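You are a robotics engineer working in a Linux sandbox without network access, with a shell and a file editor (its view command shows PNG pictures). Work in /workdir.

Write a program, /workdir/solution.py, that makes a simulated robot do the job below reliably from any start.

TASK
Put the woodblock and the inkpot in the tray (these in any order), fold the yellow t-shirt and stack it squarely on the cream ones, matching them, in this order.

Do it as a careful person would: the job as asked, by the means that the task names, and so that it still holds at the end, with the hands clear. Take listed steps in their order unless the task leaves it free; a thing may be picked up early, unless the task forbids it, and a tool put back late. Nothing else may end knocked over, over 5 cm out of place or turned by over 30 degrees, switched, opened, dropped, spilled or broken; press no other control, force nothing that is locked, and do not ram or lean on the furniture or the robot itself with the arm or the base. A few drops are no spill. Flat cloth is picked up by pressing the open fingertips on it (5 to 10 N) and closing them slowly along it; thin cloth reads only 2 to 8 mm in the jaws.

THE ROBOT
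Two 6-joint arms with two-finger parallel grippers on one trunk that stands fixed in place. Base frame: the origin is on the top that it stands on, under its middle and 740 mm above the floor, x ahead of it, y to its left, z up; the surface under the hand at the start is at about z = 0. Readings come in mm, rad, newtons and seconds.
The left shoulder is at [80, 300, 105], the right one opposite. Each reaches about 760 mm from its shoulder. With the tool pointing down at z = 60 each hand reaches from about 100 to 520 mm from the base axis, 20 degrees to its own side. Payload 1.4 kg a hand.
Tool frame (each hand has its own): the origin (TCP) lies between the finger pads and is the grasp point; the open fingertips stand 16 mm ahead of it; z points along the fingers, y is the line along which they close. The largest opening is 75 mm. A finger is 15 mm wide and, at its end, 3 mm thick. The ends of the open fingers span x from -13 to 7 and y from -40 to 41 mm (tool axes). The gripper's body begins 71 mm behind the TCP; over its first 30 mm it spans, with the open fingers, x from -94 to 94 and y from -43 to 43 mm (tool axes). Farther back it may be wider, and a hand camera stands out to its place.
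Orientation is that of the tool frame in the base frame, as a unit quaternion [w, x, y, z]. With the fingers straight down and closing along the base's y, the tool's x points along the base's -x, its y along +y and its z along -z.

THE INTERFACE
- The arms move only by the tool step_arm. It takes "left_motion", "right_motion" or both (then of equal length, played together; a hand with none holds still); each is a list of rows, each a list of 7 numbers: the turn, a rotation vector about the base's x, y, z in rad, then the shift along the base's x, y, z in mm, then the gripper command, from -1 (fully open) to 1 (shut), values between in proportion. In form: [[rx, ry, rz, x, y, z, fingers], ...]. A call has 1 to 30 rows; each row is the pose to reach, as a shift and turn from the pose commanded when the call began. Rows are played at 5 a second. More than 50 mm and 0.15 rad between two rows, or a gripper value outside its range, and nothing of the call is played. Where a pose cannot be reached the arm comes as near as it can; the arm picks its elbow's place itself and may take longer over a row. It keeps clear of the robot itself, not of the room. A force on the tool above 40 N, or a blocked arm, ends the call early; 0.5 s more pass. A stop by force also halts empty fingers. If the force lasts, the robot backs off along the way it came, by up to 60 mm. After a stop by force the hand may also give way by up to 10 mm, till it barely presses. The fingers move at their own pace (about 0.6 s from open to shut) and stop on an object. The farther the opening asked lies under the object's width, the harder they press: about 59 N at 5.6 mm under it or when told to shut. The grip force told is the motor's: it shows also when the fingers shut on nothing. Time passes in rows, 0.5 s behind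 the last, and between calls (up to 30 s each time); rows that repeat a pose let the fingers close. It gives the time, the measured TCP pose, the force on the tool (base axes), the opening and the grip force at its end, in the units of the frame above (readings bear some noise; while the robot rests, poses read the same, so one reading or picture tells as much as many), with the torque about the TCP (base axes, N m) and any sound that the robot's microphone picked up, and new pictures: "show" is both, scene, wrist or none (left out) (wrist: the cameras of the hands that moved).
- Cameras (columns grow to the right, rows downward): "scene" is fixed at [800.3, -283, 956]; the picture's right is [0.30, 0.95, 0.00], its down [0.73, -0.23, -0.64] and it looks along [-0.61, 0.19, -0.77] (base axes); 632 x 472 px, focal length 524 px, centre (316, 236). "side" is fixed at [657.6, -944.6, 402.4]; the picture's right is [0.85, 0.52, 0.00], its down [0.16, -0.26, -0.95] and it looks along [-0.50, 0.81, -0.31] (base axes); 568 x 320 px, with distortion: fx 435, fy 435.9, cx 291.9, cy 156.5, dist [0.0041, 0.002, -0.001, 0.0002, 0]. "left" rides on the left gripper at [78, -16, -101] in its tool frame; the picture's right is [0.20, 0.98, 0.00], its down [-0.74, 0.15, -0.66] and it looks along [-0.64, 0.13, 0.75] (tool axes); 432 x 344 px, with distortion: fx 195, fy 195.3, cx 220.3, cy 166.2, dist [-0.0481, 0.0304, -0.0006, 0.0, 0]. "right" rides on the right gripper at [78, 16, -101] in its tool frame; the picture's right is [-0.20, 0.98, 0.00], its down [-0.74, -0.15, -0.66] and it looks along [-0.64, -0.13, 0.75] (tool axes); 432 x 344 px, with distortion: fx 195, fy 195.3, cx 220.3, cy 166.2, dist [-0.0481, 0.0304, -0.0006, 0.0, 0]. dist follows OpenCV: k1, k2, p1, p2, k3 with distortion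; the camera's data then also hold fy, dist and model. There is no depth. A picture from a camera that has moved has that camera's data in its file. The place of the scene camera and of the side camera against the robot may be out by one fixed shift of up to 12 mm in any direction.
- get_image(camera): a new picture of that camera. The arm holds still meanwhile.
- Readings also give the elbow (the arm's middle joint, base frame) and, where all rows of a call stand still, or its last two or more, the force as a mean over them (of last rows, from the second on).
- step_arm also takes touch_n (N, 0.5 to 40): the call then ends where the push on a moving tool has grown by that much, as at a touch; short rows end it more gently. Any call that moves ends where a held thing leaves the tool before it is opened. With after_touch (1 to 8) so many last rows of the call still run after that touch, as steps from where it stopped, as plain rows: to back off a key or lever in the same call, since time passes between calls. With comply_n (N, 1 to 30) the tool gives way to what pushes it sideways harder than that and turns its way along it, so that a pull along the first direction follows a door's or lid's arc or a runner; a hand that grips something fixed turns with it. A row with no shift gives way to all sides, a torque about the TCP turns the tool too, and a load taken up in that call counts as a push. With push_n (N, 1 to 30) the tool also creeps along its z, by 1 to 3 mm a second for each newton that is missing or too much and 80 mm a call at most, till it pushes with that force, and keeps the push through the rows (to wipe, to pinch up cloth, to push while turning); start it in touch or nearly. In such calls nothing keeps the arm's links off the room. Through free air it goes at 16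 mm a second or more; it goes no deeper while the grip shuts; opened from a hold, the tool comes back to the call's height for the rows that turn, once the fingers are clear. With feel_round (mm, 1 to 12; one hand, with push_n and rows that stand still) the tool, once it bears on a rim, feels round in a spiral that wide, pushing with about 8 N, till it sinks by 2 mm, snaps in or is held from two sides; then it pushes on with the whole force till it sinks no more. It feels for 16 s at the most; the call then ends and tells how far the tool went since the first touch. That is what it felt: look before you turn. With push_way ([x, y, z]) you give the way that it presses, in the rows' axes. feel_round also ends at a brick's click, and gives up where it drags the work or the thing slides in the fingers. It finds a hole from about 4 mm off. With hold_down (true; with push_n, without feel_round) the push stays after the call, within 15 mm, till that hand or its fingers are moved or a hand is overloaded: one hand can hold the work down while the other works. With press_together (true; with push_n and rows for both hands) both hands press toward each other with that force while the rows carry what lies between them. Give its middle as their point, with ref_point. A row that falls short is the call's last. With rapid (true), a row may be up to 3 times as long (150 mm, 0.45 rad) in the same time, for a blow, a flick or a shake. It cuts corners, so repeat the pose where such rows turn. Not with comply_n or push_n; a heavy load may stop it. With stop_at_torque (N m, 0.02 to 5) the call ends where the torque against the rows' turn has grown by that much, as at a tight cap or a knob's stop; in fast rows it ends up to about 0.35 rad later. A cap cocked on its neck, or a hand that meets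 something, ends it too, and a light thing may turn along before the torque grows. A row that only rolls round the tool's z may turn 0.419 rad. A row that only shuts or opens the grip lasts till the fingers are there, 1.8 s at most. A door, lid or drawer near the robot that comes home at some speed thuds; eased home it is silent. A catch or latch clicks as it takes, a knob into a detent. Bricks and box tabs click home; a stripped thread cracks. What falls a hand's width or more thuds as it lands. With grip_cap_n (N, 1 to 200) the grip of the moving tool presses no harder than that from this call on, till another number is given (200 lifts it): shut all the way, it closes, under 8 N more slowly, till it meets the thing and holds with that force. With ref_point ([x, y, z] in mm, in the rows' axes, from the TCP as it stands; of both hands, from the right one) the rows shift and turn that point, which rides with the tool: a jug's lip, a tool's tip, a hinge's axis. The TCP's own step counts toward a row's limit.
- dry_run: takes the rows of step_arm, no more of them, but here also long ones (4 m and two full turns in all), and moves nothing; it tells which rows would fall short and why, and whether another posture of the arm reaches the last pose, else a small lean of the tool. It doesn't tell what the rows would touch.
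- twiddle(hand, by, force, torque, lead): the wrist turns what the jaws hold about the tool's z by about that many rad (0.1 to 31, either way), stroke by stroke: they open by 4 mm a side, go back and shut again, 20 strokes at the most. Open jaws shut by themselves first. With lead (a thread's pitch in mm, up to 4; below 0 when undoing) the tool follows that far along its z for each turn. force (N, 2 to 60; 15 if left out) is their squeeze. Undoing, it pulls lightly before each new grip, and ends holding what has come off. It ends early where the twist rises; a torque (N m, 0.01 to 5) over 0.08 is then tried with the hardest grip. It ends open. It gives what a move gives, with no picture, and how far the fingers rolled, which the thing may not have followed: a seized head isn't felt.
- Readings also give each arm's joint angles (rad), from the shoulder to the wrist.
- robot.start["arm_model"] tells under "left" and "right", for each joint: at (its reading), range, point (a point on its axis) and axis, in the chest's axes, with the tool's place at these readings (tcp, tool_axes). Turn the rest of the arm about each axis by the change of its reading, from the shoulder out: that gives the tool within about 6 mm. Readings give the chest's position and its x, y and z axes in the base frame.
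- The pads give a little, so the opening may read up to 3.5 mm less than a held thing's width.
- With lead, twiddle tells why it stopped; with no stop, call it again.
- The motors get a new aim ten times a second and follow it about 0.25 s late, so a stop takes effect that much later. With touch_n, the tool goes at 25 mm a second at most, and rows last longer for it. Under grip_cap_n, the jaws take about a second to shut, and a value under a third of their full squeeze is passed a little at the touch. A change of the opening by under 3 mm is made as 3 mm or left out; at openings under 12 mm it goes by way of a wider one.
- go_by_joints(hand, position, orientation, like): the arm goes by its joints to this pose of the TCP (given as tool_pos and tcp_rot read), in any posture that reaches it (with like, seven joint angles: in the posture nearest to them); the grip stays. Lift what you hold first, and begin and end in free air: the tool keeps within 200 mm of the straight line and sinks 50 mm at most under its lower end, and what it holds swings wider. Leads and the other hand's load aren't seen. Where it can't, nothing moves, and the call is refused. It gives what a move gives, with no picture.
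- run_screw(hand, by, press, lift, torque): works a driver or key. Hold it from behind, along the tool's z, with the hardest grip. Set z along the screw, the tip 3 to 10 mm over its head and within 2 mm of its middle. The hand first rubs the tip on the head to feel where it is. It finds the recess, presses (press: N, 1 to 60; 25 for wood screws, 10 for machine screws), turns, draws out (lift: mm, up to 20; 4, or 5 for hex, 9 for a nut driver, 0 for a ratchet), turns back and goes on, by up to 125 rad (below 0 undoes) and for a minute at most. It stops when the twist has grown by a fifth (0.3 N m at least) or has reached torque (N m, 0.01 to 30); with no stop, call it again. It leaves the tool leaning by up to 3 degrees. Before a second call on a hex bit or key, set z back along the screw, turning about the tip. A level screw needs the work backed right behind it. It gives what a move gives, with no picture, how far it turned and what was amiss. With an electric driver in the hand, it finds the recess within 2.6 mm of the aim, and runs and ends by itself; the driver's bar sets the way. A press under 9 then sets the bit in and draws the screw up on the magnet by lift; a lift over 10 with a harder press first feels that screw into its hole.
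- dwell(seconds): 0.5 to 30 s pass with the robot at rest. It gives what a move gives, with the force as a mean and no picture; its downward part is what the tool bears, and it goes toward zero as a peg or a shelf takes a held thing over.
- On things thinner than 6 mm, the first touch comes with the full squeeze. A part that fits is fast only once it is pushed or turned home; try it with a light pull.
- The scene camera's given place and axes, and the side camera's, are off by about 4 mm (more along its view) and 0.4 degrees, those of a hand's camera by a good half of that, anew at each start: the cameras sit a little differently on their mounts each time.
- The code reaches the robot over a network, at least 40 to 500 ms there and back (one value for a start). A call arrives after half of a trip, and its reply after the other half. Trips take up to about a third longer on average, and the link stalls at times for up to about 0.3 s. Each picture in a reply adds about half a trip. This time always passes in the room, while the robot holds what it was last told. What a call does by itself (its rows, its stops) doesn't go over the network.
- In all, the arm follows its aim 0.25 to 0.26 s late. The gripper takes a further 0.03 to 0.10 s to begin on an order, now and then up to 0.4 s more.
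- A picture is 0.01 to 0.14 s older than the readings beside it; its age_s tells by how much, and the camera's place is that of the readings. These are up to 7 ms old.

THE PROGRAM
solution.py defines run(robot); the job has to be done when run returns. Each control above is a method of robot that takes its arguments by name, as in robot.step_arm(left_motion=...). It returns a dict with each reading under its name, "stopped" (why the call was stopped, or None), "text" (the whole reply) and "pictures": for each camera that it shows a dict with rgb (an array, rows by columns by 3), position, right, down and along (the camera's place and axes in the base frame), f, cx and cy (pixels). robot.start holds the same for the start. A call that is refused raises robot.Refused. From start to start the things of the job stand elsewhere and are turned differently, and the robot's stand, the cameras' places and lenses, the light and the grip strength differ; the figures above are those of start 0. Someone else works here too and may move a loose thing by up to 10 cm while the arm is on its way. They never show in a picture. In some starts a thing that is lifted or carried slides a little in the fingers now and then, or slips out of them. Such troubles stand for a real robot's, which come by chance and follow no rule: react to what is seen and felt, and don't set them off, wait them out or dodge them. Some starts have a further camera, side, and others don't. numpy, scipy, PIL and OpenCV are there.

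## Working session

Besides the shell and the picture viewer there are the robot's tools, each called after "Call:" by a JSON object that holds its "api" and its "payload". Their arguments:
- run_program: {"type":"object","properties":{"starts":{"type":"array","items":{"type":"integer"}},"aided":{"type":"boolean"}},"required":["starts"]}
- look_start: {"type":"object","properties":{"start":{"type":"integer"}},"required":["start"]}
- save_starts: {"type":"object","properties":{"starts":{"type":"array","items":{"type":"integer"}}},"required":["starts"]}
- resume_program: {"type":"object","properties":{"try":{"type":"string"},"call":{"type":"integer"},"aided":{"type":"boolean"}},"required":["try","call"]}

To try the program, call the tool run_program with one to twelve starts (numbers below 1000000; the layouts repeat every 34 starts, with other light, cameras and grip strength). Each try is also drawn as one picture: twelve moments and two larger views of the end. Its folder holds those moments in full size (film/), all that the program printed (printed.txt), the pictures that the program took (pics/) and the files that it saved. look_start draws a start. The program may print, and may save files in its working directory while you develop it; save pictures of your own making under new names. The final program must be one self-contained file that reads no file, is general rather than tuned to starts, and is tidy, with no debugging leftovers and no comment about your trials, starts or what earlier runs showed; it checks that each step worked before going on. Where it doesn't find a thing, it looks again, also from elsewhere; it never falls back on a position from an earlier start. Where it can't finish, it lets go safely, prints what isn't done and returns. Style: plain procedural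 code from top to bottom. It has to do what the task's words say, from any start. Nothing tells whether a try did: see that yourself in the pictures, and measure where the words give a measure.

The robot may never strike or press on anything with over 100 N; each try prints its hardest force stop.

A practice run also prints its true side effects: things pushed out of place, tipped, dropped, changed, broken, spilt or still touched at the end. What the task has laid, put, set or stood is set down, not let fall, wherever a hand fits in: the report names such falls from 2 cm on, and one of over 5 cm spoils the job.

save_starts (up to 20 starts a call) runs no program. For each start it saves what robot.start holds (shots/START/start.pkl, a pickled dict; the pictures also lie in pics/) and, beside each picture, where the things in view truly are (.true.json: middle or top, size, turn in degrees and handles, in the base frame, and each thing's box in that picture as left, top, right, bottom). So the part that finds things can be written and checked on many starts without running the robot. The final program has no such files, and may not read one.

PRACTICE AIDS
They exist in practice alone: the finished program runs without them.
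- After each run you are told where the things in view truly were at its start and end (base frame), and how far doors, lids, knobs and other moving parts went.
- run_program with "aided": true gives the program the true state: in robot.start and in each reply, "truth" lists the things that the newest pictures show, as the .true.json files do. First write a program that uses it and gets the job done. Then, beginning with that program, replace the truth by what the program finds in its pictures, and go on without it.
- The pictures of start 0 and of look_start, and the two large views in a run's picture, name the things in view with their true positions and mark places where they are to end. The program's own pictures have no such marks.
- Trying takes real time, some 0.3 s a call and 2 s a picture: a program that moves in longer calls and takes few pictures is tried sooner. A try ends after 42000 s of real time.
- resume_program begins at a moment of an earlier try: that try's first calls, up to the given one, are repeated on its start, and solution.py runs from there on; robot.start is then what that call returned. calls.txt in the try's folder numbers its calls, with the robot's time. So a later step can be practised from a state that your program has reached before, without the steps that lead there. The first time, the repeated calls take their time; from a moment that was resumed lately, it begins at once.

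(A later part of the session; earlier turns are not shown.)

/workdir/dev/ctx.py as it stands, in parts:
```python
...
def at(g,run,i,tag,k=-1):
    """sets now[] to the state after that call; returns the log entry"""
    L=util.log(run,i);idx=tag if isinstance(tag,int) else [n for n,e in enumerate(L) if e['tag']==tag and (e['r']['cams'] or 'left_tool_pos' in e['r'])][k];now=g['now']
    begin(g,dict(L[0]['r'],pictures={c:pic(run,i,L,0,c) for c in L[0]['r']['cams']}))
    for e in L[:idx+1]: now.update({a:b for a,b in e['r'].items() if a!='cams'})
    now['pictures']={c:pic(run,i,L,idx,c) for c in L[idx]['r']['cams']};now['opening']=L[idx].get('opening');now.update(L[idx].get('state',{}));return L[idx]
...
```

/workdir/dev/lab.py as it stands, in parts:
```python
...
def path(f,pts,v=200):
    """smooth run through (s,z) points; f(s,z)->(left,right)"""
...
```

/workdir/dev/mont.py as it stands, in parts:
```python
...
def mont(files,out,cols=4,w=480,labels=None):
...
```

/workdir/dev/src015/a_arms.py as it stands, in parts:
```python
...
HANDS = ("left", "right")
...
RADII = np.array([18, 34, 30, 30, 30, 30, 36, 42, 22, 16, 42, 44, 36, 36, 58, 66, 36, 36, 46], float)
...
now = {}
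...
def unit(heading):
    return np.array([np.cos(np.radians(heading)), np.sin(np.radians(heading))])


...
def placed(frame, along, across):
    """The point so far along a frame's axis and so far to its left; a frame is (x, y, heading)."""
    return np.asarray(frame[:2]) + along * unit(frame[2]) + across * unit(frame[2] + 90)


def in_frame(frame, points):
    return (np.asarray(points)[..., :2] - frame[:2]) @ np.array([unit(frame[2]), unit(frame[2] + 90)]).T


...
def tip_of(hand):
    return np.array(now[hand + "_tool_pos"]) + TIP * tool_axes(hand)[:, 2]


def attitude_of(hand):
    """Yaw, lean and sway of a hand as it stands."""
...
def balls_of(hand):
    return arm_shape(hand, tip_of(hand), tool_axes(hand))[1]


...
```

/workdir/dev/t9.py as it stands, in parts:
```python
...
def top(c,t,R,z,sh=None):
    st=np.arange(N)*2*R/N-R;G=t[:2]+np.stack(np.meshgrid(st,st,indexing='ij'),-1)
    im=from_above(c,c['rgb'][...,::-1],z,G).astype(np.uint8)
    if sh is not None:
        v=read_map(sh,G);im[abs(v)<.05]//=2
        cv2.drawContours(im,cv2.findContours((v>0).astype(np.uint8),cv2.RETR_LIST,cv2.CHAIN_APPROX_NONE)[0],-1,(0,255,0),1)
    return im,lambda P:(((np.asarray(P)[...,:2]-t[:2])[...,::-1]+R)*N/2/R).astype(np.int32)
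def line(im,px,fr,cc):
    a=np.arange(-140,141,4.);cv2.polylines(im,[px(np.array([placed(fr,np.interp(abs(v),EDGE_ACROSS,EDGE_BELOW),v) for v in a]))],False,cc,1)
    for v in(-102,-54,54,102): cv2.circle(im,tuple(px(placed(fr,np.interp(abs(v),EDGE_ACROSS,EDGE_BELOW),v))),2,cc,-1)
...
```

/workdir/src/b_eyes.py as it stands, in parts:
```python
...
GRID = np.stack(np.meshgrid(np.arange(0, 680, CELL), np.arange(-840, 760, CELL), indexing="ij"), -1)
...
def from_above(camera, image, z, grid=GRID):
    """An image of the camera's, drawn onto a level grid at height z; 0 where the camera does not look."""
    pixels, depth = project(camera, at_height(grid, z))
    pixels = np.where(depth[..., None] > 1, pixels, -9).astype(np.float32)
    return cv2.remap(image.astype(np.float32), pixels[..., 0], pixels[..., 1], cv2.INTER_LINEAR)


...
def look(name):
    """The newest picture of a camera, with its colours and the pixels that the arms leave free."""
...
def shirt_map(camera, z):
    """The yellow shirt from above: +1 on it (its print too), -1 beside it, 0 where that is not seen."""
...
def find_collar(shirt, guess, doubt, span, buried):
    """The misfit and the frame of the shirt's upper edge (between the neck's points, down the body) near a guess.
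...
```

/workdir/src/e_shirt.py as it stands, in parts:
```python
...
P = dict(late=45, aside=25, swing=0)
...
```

View /workdir/pics/m.png

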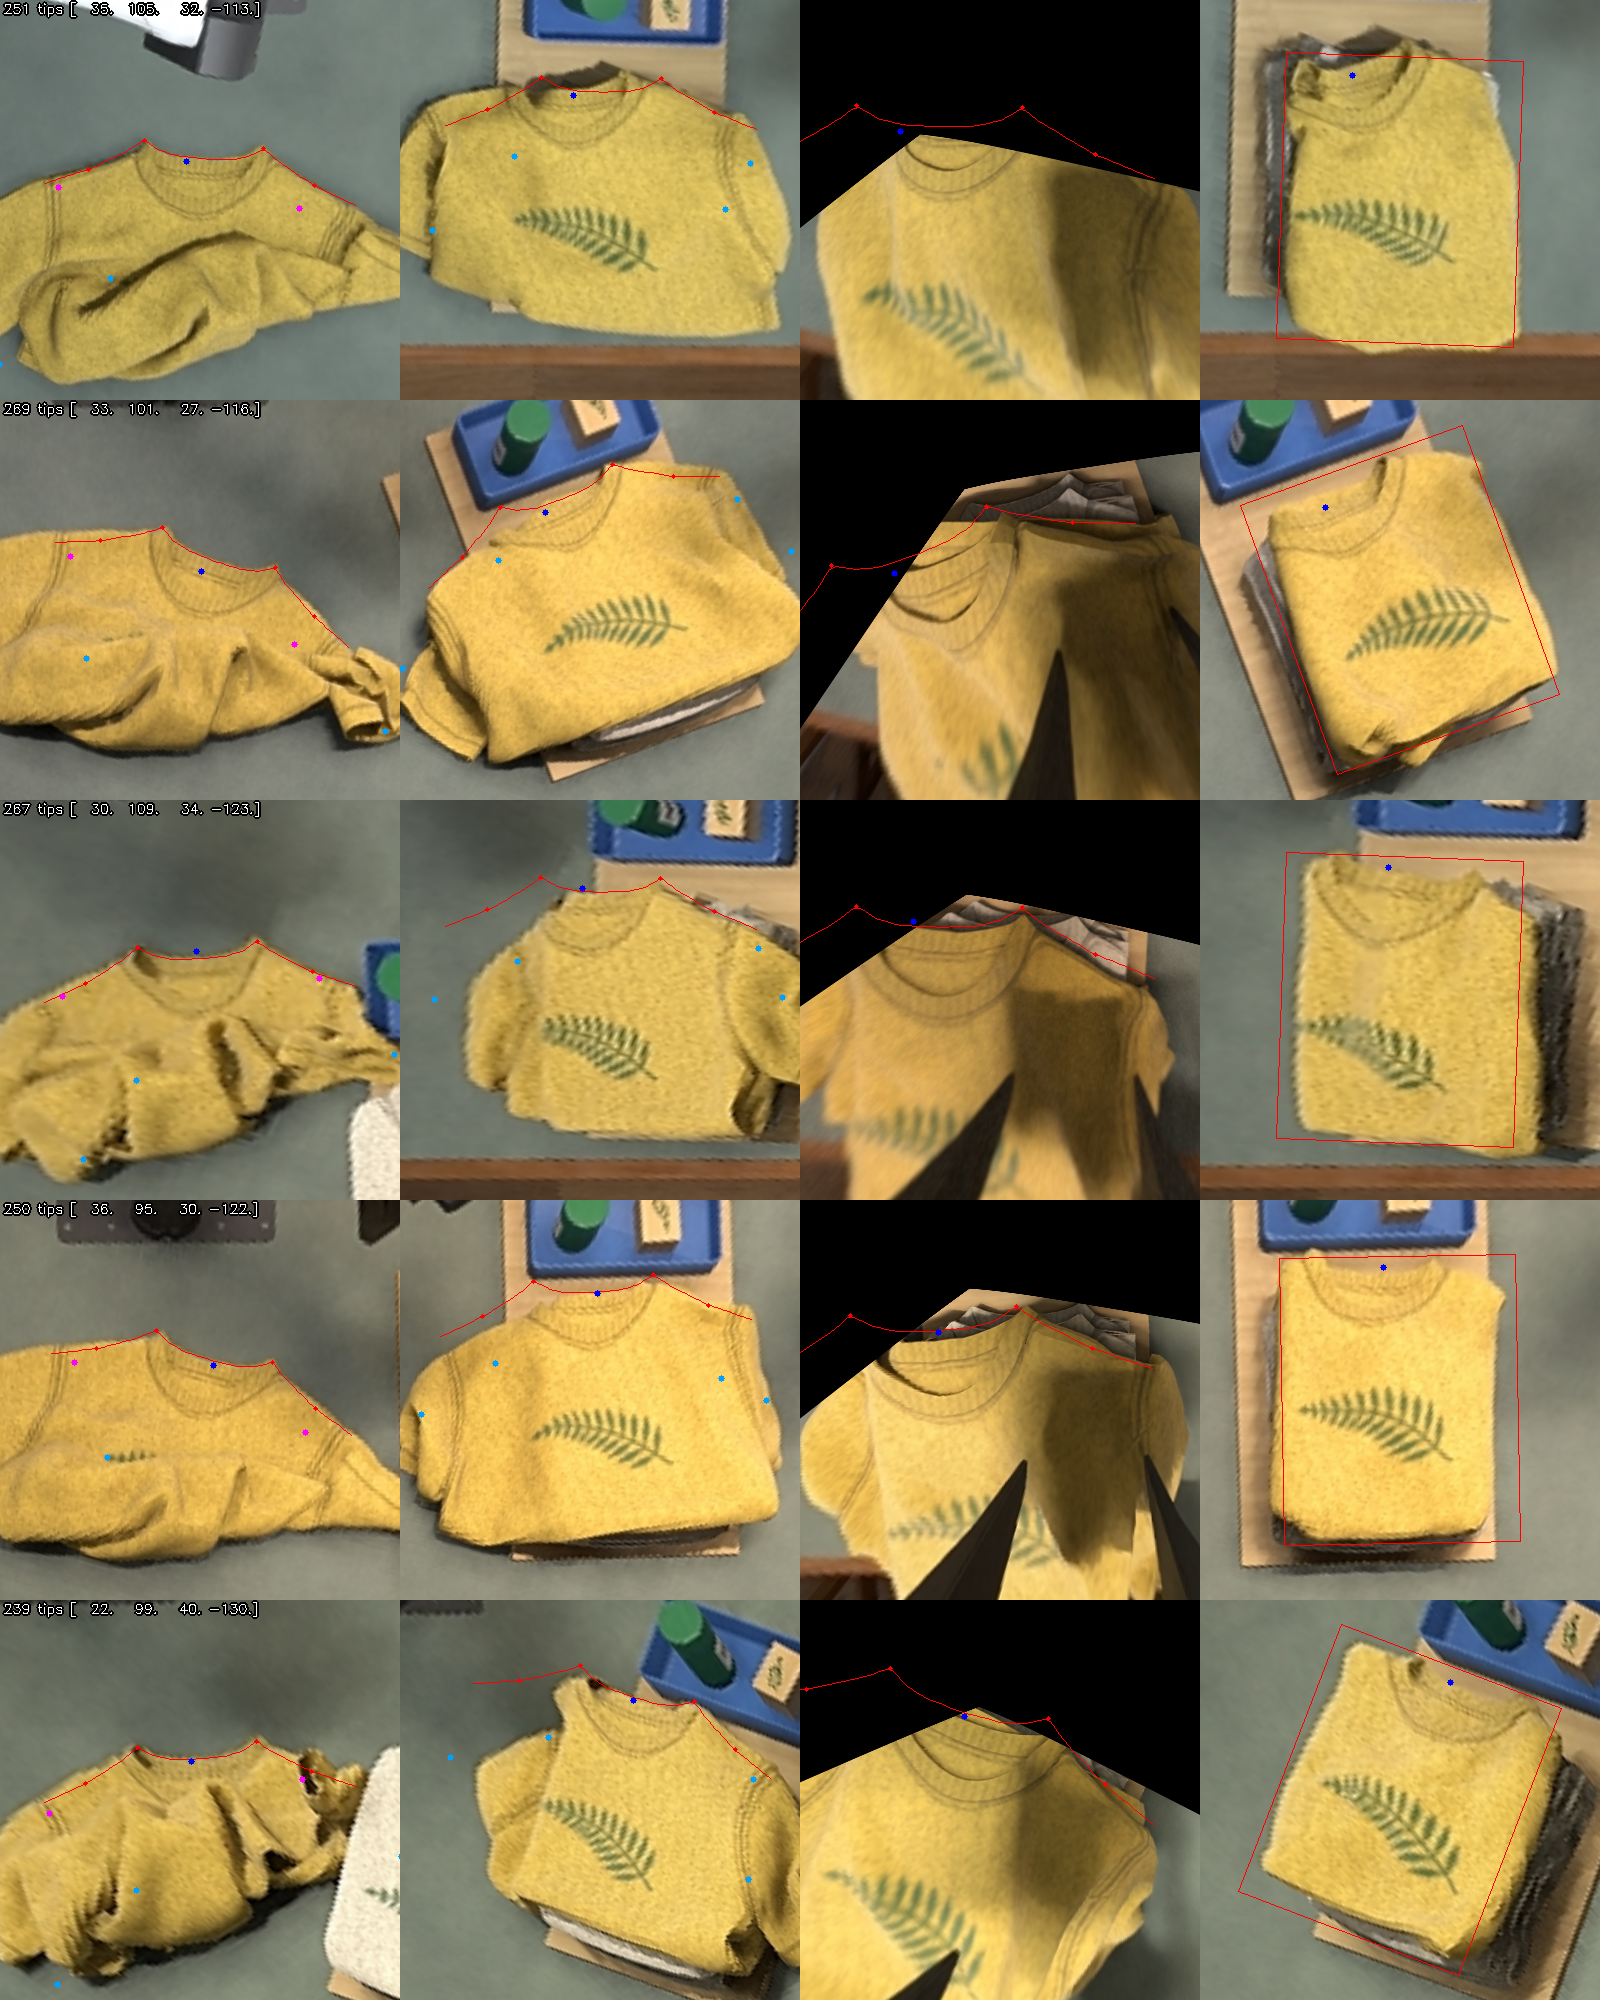

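```bash
cd /workdir; cat > dev/t30.py <<'E'
"""the middle of the halved shirt by its print"""
import sys;sys.path.insert(0,'/workdir/dev')
sys.argv.insert(1,'0')
from t9 import *
ims=[];labs=[];E=[]
for spec in sys.argv[2:]:
  run,ids=spec.split(':');run=int(run)
  for i in map(int,ids.split(',')):
    L=util.log(run,i);n=[n for n,e in enumerate(L) if any(x[0]=='lengths' for x in e.get('notes',[]))]
    if not n: continue
    n=n[0];col=[x for x in L[n]['notes'] if x[0]=='lengths'][0][2];at(g,run,i,n);y=util.yel(L[n]);c=look('scene')
    sh=shirt_map(c,58);mis0,c0=find_collar(sh,col+[*(5*unit(col[2])),0],np.array([25,35,6]),(-54,115),4.5)
    warm=from_above(c,c['warm'],60);inner=cv2.erode((sh>0).astype(np.uint8),np.ones((9,9)))>0
    ink=inner&(warm<np.median(warm[inner])-0.2);P=in_frame(col,GRID[ink]);lo,hi=np.percentile(P,[3,97],axis=0) if len(P) else np.zeros((2,2))
    im,px=top(c,placed(col,110,0),170,60,np.where(ink,1,-1));line(im,px,col,(0,0,255));cv2.circle(im,tuple(px(y['neck'])),3,(255,0,0),-1);ims.append(im);labs.append('%d'%(i))
    nk=in_frame(col,y['neck']);p=lambda c:in_frame(col,placed(c,0,54))-[0,54];e=[x for q in L for x in q.get('notes',[]) if x[0]=='end']
    print(i,'neck',nk,'scene %.1f'%mis0,p(c0),'print',len(P),(lo+hi)/2,hi-lo,P.mean(0));E.append([nk[1],p(c0)[1],(lo+hi)[1]/2,P.mean(0)[1]])
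E=np.array(E);D=E[:,:1]-E*[0,1,1,1];print(np.nanmean(D,0),np.nanstd(D,0))
mont(ims,'/workdir/pics/m.png',6,300,labs)
E
python3 dev/t30.py 15:238,239,242,246,250,251,261,267,269 12:207,210,221,226,215,217,205,212,214,223,233
```

```text
238 neck [27.  6.] scene 1.9 [17. 23.] print 0 [0. 0.] [0. 0.] [nan nan]
239 neck [15.  2.] scene 2.1 [-1.  6.] print 0 [0. 0.] [0. 0.] [nan nan]
242 neck [23.  4.] scene 2.5 [8. 0.] print 0 [0. 0.] [0. 0.] [nan nan]
246 neck [15. -4.] scene 2.5 [-5.  2.] print 13 [151.  11.] [36. 55.] [156.  20.]
250 neck [14.  3.] scene 2.3 [-2.  4.] print 0 [0. 0.] [0. 0.] [nan nan]
251 neck [ 16. -25.] scene 1.6 [-10. -35.] print 0 [0. 0.] [0. 0.] [nan nan]
261 neck [11. -5.] scene 2.0 [-10.  -5.] print 0 [0. 0.] [0. 0.] [nan nan]
267 neck [ 10. -16.] scene 1.9 [ 2. -9.] print 0 [0. 0.] [0. 0.] [nan nan]
269 neck [ 19. -18.] scene 2.2 [-5. 12.] print 2 [155.  26.] [1. 2.] [155.  26.]
207 neck [13.  0.] scene 2.6 [-15.  10.] print 5 [165.  32.] [3. 4.] [165.  32.]
210 neck [ 16. -10.] scene 2.7 [-14.  -4.] print 0 [0. 0.] [0. 0.] [nan nan]
221 neck [16.  5.] scene 2.5 [-3. -3.] print 0 [0. 0.] [0. 0.] [nan nan]
226 neck [15.  2.] scene 2.7 [-5. 23.] print 0 [0. 0.] [0. 0.] [nan nan]
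215 neck [ 31. -16.] scene 2.9 [ 3. -2.] print 0 [0. 0.] [0. 0.] [nan nan]
217 neck [ 23. -29.] scene 3.3 [ 8. 14.] print 0 [0. 0.] [0. 0.] [nan nan]
205 neck [19. -2.] scene 3.7 [12. -6.] print 0 [0. 0.] [0. 0.] [nan nan]
212 neck [16.  0.] scene 2.1 [-13.  -0.] print 0 [0. 0.] [0. 0.] [nan nan]
214 neck [25. -6.] scene 1.7 [-6. -7.] print 0 [0. 0.] [0. 0.] [nan nan]
223 neck [ 21. -19.] scene 2.7 [ 6. -6.] print 0 [0. 0.] [0. 0.] [nan nan]
233 neck [10. -9.] scene 1.9 [ 12. -23.] print 0 [0. 0.] [0. 0.] [nan nan]
[ -7.  -6. -10. -33.] [10. 13. 13.  8.]/workdir/dev/t30.py:17: RuntimeWarning: Mean of empty slice.
  print(i,'neck',nk,'scene %.1f'%mis0,p(c0),'print',len(P),(lo+hi)/2,hi-lo,P.mean(0));E.append([nk[1],p(c0)[1],(lo+hi)[1]/2,P.mean(0)[1]])
numpy/_core/_methods.py:136: RuntimeWarning: invalid value encountered in divide
  ret = um.true_divide(
```

View /workdir/pics/m.png

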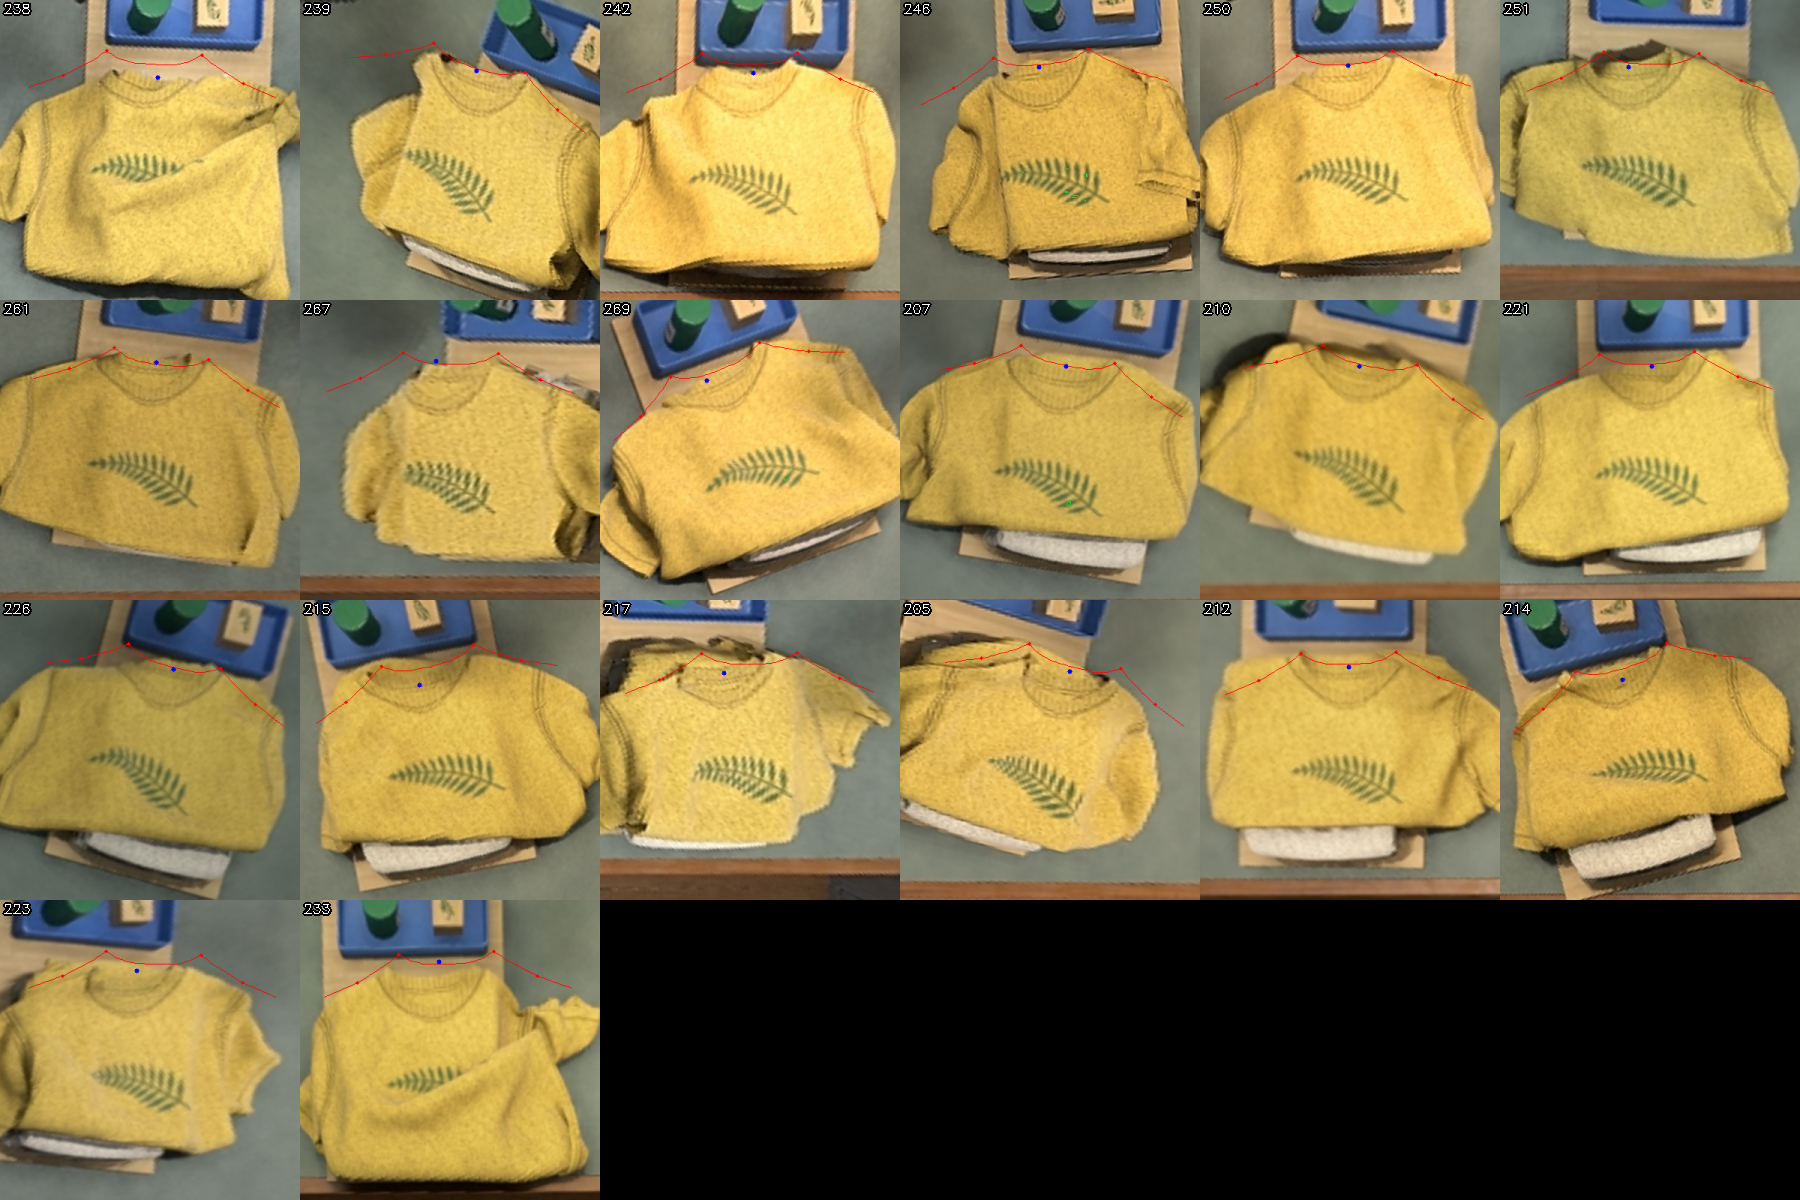

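```bash
cd /workdir; sed -i "s/warm=from_above(c,c\['warm'\],60)/warm=from_above(c,c['warm']+0.25*c['golden'],60)/; s/np.median(warm\[inner\])-0.2)/np.median(warm[inner])-0.12)/" dev/t30.py; sed -i 's/;P=in_frame(col,GRID\[ink\])/;ink\&=(abs(in_frame(col,GRID)-[150,0])<[70,100]).all(-1);P=in_frame(col,GRID[ink])/' dev/t30.py;  python3 dev/t30.py 15:238,239,242,246,250,251,261,267,269 12:207,210,221,226,215,217,205,212,214,223,233
```

```text
238 neck [27.  6.] scene 1.9 [17. 23.] print 321 [132. -12.] [21. 74.] [131. -14.]
239 neck [15.  2.] scene 2.1 [-1.  6.] print 385 [146.  10.] [41. 85.] [141.  12.]
242 neck [23.  4.] scene 2.5 [8. 0.] print 0 [0. 0.] [0. 0.] [nan nan]
246 neck [15. -4.] scene 2.5 [-5.  2.] print 692 [148.   0.] [42. 92.] [144.   6.]
250 neck [14.  3.] scene 2.3 [-2.  4.] print 182 [147.   4.] [36. 81.] [145.  11.]
251 neck [ 16. -25.] scene 1.6 [-10. -35.] print 545 [145. -10.] [40. 92.] [142.  -8.]
261 neck [11. -5.] scene 2.0 [-10.  -5.] print 575 [143.  -1.] [39. 87.] [140.   5.]
267 neck [ 10. -16.] scene 1.9 [ 2. -9.] print 524 [152.  -4.] [40. 76.] [150.  -1.]
269 neck [ 19. -18.] scene 2.2 [-5. 12.] print 550 [140.   3.] [38. 88.] [136.   9.]
207 neck [13.  0.] scene 2.6 [-15.  10.] print 584 [150.   9.] [39. 91.] [147.  13.]
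210 neck [ 16. -10.] scene 2.7 [-14.  -4.] print 341 [138.   1.] [38. 74.] [135.   2.]
221 neck [16.  5.] scene 2.5 [-3. -3.] print 439 [146.   2.] [40. 89.] [143.   4.]
226 neck [15.  2.] scene 2.7 [-5. 23.] print 517 [144.   1.] [41. 85.] [141.   5.]
215 neck [ 31. -16.] scene 2.9 [ 3. -2.] print 425 [142.  -8.] [38. 88.] [138.  -6.]
217 neck [ 23. -29.] scene 3.3 [ 8. 14.] print 427 [143. -11.] [36. 78.] [140.  -9.]
205 neck [19. -2.] scene 3.7 [12. -6.] print 471 [154.  -7.] [42. 83.] [151.  -4.]
212 neck [16.  0.] scene 2.1 [-13.  -0.] print 136 [145.  -0.] [33. 78.] [142.  -4.]
214 neck [25. -6.] scene 1.7 [-6. -7.] print 514 [133.  -4.] [32. 86.] [131.  -0.]
223 neck [ 21. -19.] scene 2.7 [ 6. -6.] print 297 [155. -18.] [34. 75.] [152. -16.]
233 neck [10. -9.] scene 1.9 [ 12. -23.] print 146 [144. -31.] [15. 58.] [144. -34.]
[-7. -6. -3. -6.] [10. 13. 10. 12.]/workdir/dev/t30.py:17: RuntimeWarning: Mean of empty slice.
  print(i,'neck',nk,'scene %.1f'%mis0,p(c0),'print',len(P),(lo+hi)/2,hi-lo,P.mean(0));E.append([nk[1],p(c0)[1],(lo+hi)[1]/2,P.mean(0)[1]])
numpy/_core/_methods.py:136: RuntimeWarning: invalid value encountered in divide
  ret = um.true_divide(
```

```bash
cd /workdir; cat > dev/t31.py <<'E'
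"""take_side calls: poses, gaps"""
import sys;sys.path.insert(0,'/workdir/dev')
from t9 import *
for i in map(int,sys.argv[2:]):
    L=util.log(run,i);n=[n for n,e in enumerate(L) if any(x[0]=='lengths' for x in e.get('notes',[]))][0];col=[x for x in L[n]['notes'] if x[0]=='lengths'][0][2];print(i,col)
    for m in range(n,len(L)):
        e=L[m]
        if not e['tag'].startswith(('take_side','fold_sides')) or 'left_tool_pos' not in e['r']: continue
        at(g,run,i,m);a,b=balls_of('left'),balls_of('right');d=np.linalg.norm(a[:,None]-b,axis=-1)-RADII[:,None]-RADII;k=np.unravel_index(d.argmin(),d.shape)
        print('  ',m,e['tag'][-7:],len(e['args'].get('left_motion') or e['args'].get('right_motion')),' '.join('%s %s %.0f %s %.1f'%(h[0],in_frame(col,tip_of(h)),tip_of(h)[2],np.array(attitude_of(h)),now[h+'_grip_width']) for h in HANDS),'gap %.0f'%d.min(),k,[l[:150] for l in e['r']['text'].split('\n') if 'reach' in l],{h[0]:max(v) for h,v in (e['strain'] or {}).items()})
E
python3 dev/t31.py 15 239 251 245 242 269
```

```text
239 [230.  21. -18.]
   49 ar_view 4 l [-33. 167.] 169 [-30.  15. -10.] 74.5 r [  35. -164.] 169 [45. 15. -0.] 33.9 gap 203 (4, 5) [] {'l': 0.0, 'r': 0.0}
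   50 e.hover 6 l [195.  98.] 81 [-18.  15.   0.] 59.8 r [ 156. -289.] 172 [-0. 15. -0.] 33.9 gap 263 (10, 5) [] {'l': 0.0, 'r': 0.0}
   51 e.pinch 3 l [202.  94.] 59 [-18.  15.  -0.] 59.8 r [ 156. -289.] 172 [-0. 15. -0.] 33.9 gap 263 (10, 5) [] {'l': 0.0}
   52 e.pinch 6 l [206.  90.] 54 [-18.  18.  -1.] 7.7 r [ 156. -289.] 172 [-0. 15. -0.] 33.9 gap 262 (10, 5) [] {}
   53 e.hover 8 l [205.  91.] 60 [-19.  20. -49.] 6.6 r [79. 99.] 120 [-12.  27.   6.] 60.2 gap 18 (13, 10) ['left hand out of reach, approached as far as the arm can: row 7 (row 7: the arm would meet the other arm; short by 1.0 mm and 0.052 rad)', 'right hand out of reach, approached as far as the arm can: row 7 (row 7: the arm would meet the other arm; short by 31.0 mm and 0.122 rad)'] {'r': 0.9, 'l': 1.3}
   54 e.pinch 5 l [205.  91.] 60 [-19.  20. -49.] 6.6 r [80. 98.] 120 [-12.  27.   6.] 60.2 gap 19 (13, 10) ['right hand out of reach, approached as far as the arm can: row 1 (row 1: the arm would meet the other arm; short by 10.0 mm and 0.087 rad)'] {'r': 0.1, 'l': 0.6}
   55 e.pinch 6 l [205.  91.] 60 [-19.  20. -49.] 6.6 r [80. 97.] 96 [-13.  27.   6.] 0.0 gap 23 (13, 10) [] {}
   56 .let_go 4 l [206.  91.] 60 [-19.  20. -49.] 6.6 r [78. 97.] 103 [-12.  27.   6.] 60.2 gap 21 (13, 10) ['right hand out of reach, approached as far as the arm can: row 3 (row 3: the arm would meet the other arm; short by 7.0 mm and 0.0 rad)'] {}
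   57 e.pinch 4 l [205.  91.] 60 [-19.  20. -55.] 6.6 r [85. 93.] 60 [-13.  30.   1.] 60.2 gap 32 (12, 10) [] {'r': 0.2, 'l': 0.6}
   58 e.pinch 6 l [206.  91.] 60 [-19.  20. -55.] 6.6 r [88. 95.] 55 [-13.  32.   2.] 6.3 gap 34 (8, 1) [] {}
   59 s.carry 13 l [213. 109.] 381 [-19.  41. -72.] 6.6 r [97. 90.] 382 [-12.  15.  62.] 6.3 gap 75 (8, 0) [] {'l': 1.2, 'r': 0.8}
   61 s.carry 7 l [216. -63.] 216 [-20.  20. -60.] 6.6 r [ 91. -69.] 215 [-13.   5.  35.] 5.9 gap 62 (2, 5) [] {'l': 1.1, 'r': 0.4}
   63 s.carry 6 l [218.  92.] 67 [-18.  18. -46.] 6.3 r [92. 94.] 76 [-13.  35.   0.] 4.5 gap 22 (13, 10) [] {'l': 0.9, 'r': 1.1}
   64 s.carry 1 l [220. 101.] 66 [-20.  21. -45.] 6.6 r [ 93. 102.] 67 [-14.  35.   0.] 4.5 gap 26 (13, 10) [] {'l': 0.8, 'r': 1.0}
   65 .let_go 4 l [222. 123.] 105 [-21.  23. -44.] 24.1 r [ 76. 101.] 96 [-13.  35.   0.] 24.1 gap 14 (15, 10) ['right hand out of reach, approached as far as the arm can: row 4 (row 4: the arm would meet the other arm; short by 5.0 mm and 0.0 rad)'] {}
251 [251.  26.  -1.]
   42 ar_view 7 l [ -1. 162.] 173 [-30.  15.   0.] 34.3 r [-126. -542.] 171 [-75.  16.   5.] 34.3 gap 363 (4, 15) [] {'l': 0.1, 'r': 0.0}
   43 e.hover 6 l [201.  98.] 86 [-0. 10.  1.] 60.2 r [-126. -543.] 171 [-75.  16.   5.] 34.3 gap 381 (15, 15) [] {'l': 0.0}
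   44 e.pinch 3 l [204.  95.] 56 [-1. 10.  0.] 60.2 r [-126. -543.] 171 [-75.  16.   5.] 34.3 gap 381 (15, 15) [] {'l': 0.0}
   45 e.pinch 6 l [206.  92.] 50 [-0. 12. -1.] 6.6 r [-126. -542.] 171 [-75.  16.   5.] 34.3 gap 381 (15, 15) [] {}
   46 e.hover 12 l [207.  90.] 55 [ -1.   5. -37.] 6.3 r [79. 81.] 139 [ 3. 34.  6.] 59.8 gap 42 (14, 10) ['right hand out of reach, approached as far as the arm can: row 10 (row 10: the arm would meet the other arm; short by 16.0 mm and 0.017 rad)'] {'r': 0.2, 'l': 0.5}
   47 e.pinch 6 l [207.  90.] 55 [ -1.   5. -40.] 5.9 r [80. 82.] 139 [ 3. 34.  6.] 59.8 gap 44 (14, 10) ['right hand out of reach, approached as far as the arm can: row 1 (row 1: the arm would meet the other arm; short by 13.0 mm and 0.052 rad)'] {'r': 0.0, 'l': 0.5}
   48 e.pinch 6 l [207.  90.] 55 [ -1.   5. -40.] 5.9 r [81. 80.] 116 [ 3. 34.  6.] 0.0 gap 46 (15, 10) [] {}
   49 .let_go 4 l [207.  90.] 55 [ -1.   5. -40.] 5.9 r [68. 77.] 159 [ 3. 34.  6.] 60.2 gap 41 (14, 10) [] {}
   50 e.pinch 6 l [208.  91.] 58 [ -1.   5. -56.] 5.9 r [84. 96.] 68 [ 3. 31.  1.] 60.2 gap 38 (15, 10) [] {'r': 0.1, 'l': 0.5}
   51 e.pinch 6 l [209.  91.] 58 [ -1.   6. -56.] 5.9 r [ 87. 107.] 62 [ 2. 33.  4.] 6.6 gap 37 (15, 10) [] {}
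   52 s.carry 13 l [214. 113.] 380 [  0.  30. -71.] 6.3 r [91. 81.] 378 [ 6. 16. 70.] 6.3 gap 92 (8, 0) [] {'l': 1.0, 'r': 0.9}
   54 s.carry 7 l [215. -60.] 216 [ -2.  15. -55.] 6.3 r [ 92. -69.] 211 [ 3.  6. 41.] 6.3 gap 68 (2, 5) [] {'l': 0.8, 'r': 0.6}
   56 s.carry 6 l [220.  95.] 77 [ -0.  10. -50.] 5.9 r [89. 97.] 82 [ 2. 35.  1.] 5.9 gap 38 (8, 5) [] {'l': 0.5, 'r': 0.7}
   57 s.carry 1 l [220. 105.] 63 [ -1.  10. -51.] 6.3 r [ 90. 102.] 68 [ 2. 36.  0.] 6.3 gap 38 (15, 10) [] {'l': 0.4, 'r': 0.7}
   58 .let_go 4 l [224. 127.] 97 [ -1.  11. -50.] 23.8 r [ 70. 102.] 99 [ 3. 34. -1.] 23.4 gap 26 (15, 10) [] {}
245 [268.  -7.   0.]
   39 ar_view 7 l [-18. 194.] 172 [-30.  15.   5.] 33.5 r [ -18. -184.] 173 [30. 15.  5.] 34.3 gap 226 (4, 5) [] {'l': 0.0, 'r': 0.0}
   40 e.hover 6 l [208.  86.] 85 [ 1. 15. -0.] 60.5 r [ -18. -184.] 173 [30. 15.  5.] 34.3 gap 219 (8, 5) [] {'l': 0.0}
   41 e.pinch 3 l [196.  85.] 59 [ 1. 15. -0.] 60.5 r [ -18. -184.] 173 [30. 15.  5.] 34.3 gap 218 (11, 10) [] {'l': 0.0}
   42 e.pinch 6 l [200.  76.] 55 [ 1. 18. -3.] 7.2 r [ -18. -184.] 173 [30. 15.  5.] 34.3 gap 218 (11, 5) [] {}
   43 e.hover 6 l [196.  79.] 50 [ -1.  -1. -45.] 6.8 r [ 75. 104.] 131 [ 6. 30.  5.] 60.3 gap 34 (14, 10) ['right hand out of reach, approached as far as the arm can: row 4 (row 4: the arm would meet the other arm; short by 3.0 mm and 0.0 rad)'] {'r': 0.6, 'l': 0.9}
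   44 e.pinch 5 l [195.  81.] 51 [ -1.  -1. -60.] 6.8 r [ 78. 108.] 68 [ 6. 26.  1.] 60.3 gap 36 (13, 10) [] {'r': 0.2, 'l': 0.8}
   45 e.pinch 6 l [195.  81.] 51 [ -1.  -1. -60.] 6.6 r [ 81. 109.] 63 [ 6. 28.  2.] 4.5 gap 36 (8, 1) [] {}
   46 s.carry 13 l [210. 103.] 393 [  0.  28. -72.] 6.8 r [ 84. 101.] 384 [ 6. 24. 67.] 4.3 gap 67 (8, 0) [] {'l': 1.2, 'r': 0.8}
   48 s.carry 8 l [205. -75.] 215 [ -2.  11. -65.] 6.8 r [ 84. -59.] 214 [ 6. 10. 41.] 4.3 gap 63 (0, 1) [] {'l': 1.0, 'r': 0.6}
   50 s.carry 6 l [210.  81.] 74 [ -1.  -1. -59.] 6.8 r [ 83. 106.] 79 [ 5. 30.  1.] 4.2 gap 32 (15, 10) [] {'l': 0.7, 'r': 0.6}
   51 s.carry 1 l [209.  93.] 63 [ -2.   0. -60.] 6.8 r [ 88. 113.] 67 [ 5. 30. -0.] 4.2 gap 30 (15, 10) [] {'l': 0.8, 'r': 0.8}
   52 .let_go 4 l [209. 116.] 95 [ -1.  -0. -60.] 24.1 r [ 73. 113.] 100 [ 6. 30. -1.] 24.2 gap 29 (15, 10) [] {}
242 [289. -32.  -0.]
   49 ar_view 7 l [-38. 220.] 174 [-31.  15.   5.] 34.0 r [ -38. -157.] 172 [30. 15.  5.] 34.2 gap 225 (4, 5) [] {'l': 0.0, 'r': 0.0}
   50 e.hover 6 l [214.  99.] 84 [ 1. 25.  0.] 60.0 r [  -1. -267.] 168 [-0. 15.  5.] 34.2 gap 294 (10, 5) [] {'l': 0.0, 'r': 0.0}
   51 e.pinch 3 l [208. 100.] 54 [ 1. 24.  0.] 59.8 r [  -0. -267.] 169 [-0. 15.  5.] 34.2 gap 293 (10, 5) [] {'l': 0.0}
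   52 e.pinch 6 l [215.  93.] 51 [ 1. 28. -2.] 5.2 r [  -0. -267.] 170 [-0. 15.  5.] 34.2 gap 292 (10, 5) [] {}
   53 e.hover 8 l [215.  95.] 60 [ -1.   5. -43.] 5.0 r [79. 91.] 82 [ 1. 20. -0.] 60.1 gap 27 (8, 5) [] {'r': 0.3, 'l': 0.5}
   54 e.pinch 3 l [214.  97.] 63 [ -2.   5. -55.] 5.0 r [89. 91.] 59 [ 0. 21.  1.] 60.1 gap 39 (8, 5) [] {'r': 0.1, 'l': 0.5}
   55 e.pinch 6 l [215.  96.] 63 [ -2.   5. -55.] 5.0 r [91. 88.] 50 [ 0. 22.  1.] 2.7 gap 38 (8, 5) [] {}
   56 .let_go 4 l [215.  96.] 63 [ -2.   5. -55.] 5.0 r [79. 91.] 69 [ 0. 20.  1.] 59.5 gap 47 (8, 5) [] {}
   57 e.pinch 2 l [215.  96.] 63 [ -2.   5. -55.] 5.0 r [97. 93.] 58 [ 0. 20. -0.] 59.7 gap 34 (8, 5) [] {'r': 0.1, 'l': 0.5}
   58 e.pinch 6 l [215.  96.] 63 [ -2.   5. -55.] 5.0 r [99. 87.] 51 [ 1. 21. -0.] 3.3 gap 35 (8, 5) [] {}
   59 .let_go 4 l [215.  96.] 63 [ -2.   5. -55.] 5.0 r [89. 92.] 74 [ 0. 20.  0.] 60.1 gap 46 (8, 5) [] {}
   60 e.pinch 2 l [215.  95.] 63 [ -2.   5. -55.] 5.0 r [113.  91.] 56 [ 0. 20. -0.] 60.1 gap 34 (8, 3) [] {'r': 0.2, 'l': 0.5}
   61 e.pinch 6 l [216.  95.] 63 [ -2.   5. -55.] 5.0 r [112.  86.] 51 [ 0. 21. -0.] 5.5 gap 36 (8, 5) [] {}
   62 s.carry 13 l [203. 113.] 374 [  0.  34. -71.] 3.3 r [112.  93.] 382 [-1. 13. 73.] 5.2 gap 67 (0, 0) [] {'l': 1.0, 'r': 1.1}
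   64 s.carry 7 l [215. -59.] 213 [ -3.  20. -60.] 3.3 r [103. -74.] 214 [ 2.  6. 46.] 5.2 gap 67 (0, 1) [] {'l': 0.8, 'r': 0.7}
   66 s.carry 6 l [215.  96.] 73 [ -1.   8. -50.] 3.1 r [104.  92.] 84 [-0. 30.  1.] 3.6 gap 40 (8, 3) [] {'l': 0.6, 'r': 0.6}
   67 s.carry 2 l [217. 104.] 69 [ -3.  11. -51.] 3.1 r [104. 102.] 64 [-0. 30.  1.] 3.6 gap 33 (8, 5) [] {'l': 0.4, 'r': 0.6}
   68 .let_go 4 l [223. 131.] 98 [ -2.  12. -49.] 24.4 r [ 84. 101.] 94 [ 1. 28. -1.] 24.4 gap 53 (8, 5) [] {}
269 [252.  13.  21.]
   39 ar_view 7 l [ 61. 163.] 171 [-30.  16.  -0.] 33.9 r [ -90. -135.] 174 [45. 15.  5.] 33.9 gap 188 (4, 5) [] {'l': 0.0, 'r': 0.0}
   40 e.hover 6 l [196.  88.] 86 [21. -0.  0.] 59.9 r [ -90. -135.] 174 [44. 15.  5.] 33.9 gap 220 (8, 5) [] {'l': 0.0}
   41 e.pinch 3 l [203.  83.] 59 [21.  0. -0.] 59.9 r [ -90. -135.] 174 [44. 15.  5.] 33.9 gap 230 (8, 5) [] {'l': 0.0}
   42 e.pinch 6 l [202.  83.] 50 [21.  1. -1.] 7.6 r [ -90. -135.] 174 [44. 15.  5.] 33.9 gap 233 (8, 5) [] {}
   43 e.hover 6 l [201.  82.] 53 [ 22. -17. -36.] 6.7 r [ 76. 107.] 80 [22. 25.  1.] 59.9 gap 19 (8, 5) [] {'r': 0.7, 'l': 0.9}
   44 e.pinch 3 l [201.  82.] 54 [ 22. -21. -35.] 6.7 r [ 78. 106.] 68 [21. 26.  1.] 59.9 gap 21 (8, 5) [] {'r': 0.5, 'l': 0.8}
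   45 e.pinch 6 l [201.  81.] 53 [ 22. -20. -35.] 4.8 r [ 83. 114.] 65 [21. 28.  3.] 6.7 gap 19 (8, 5) [] {}
   46 s.carry 13 l [211. 104.] 388 [ 24.   9. -66.] 4.5 r [82. 94.] 378 [24. 24. 70.] 6.4 gap 96 (8, 0) [] {'l': 0.8, 'r': 0.9}
   48 s.carry 8 l [209. -70.] 219 [ 21.   1. -46.] 4.5 r [ 84. -59.] 211 [23. 10. 45.] 6.4 gap 70 (2, 5) [] {'l': 0.6, 'r': 0.7}
   50 s.carry 6 l [211.  86.] 75 [ 23. -19. -40.] 4.5 r [ 85. 110.] 82 [21. 31.  1.] 6.4 gap 29 (15, 10) [] {'l': 0.5, 'r': 0.7}
   51 s.carry 1 l [212.  97.] 62 [ 23. -20. -40.] 4.5 r [ 84. 114.] 71 [22. 31.  0.] 6.4 gap 29 (15, 10) [] {'l': 0.5, 'r': 0.7}
   52 .let_go 4 l [221. 114.] 100 [ 24. -21. -40.] 23.5 r [ 62. 116.] 95 [23. 28. -1.] 24.1 gap 26 (15, 10) [] {}
```

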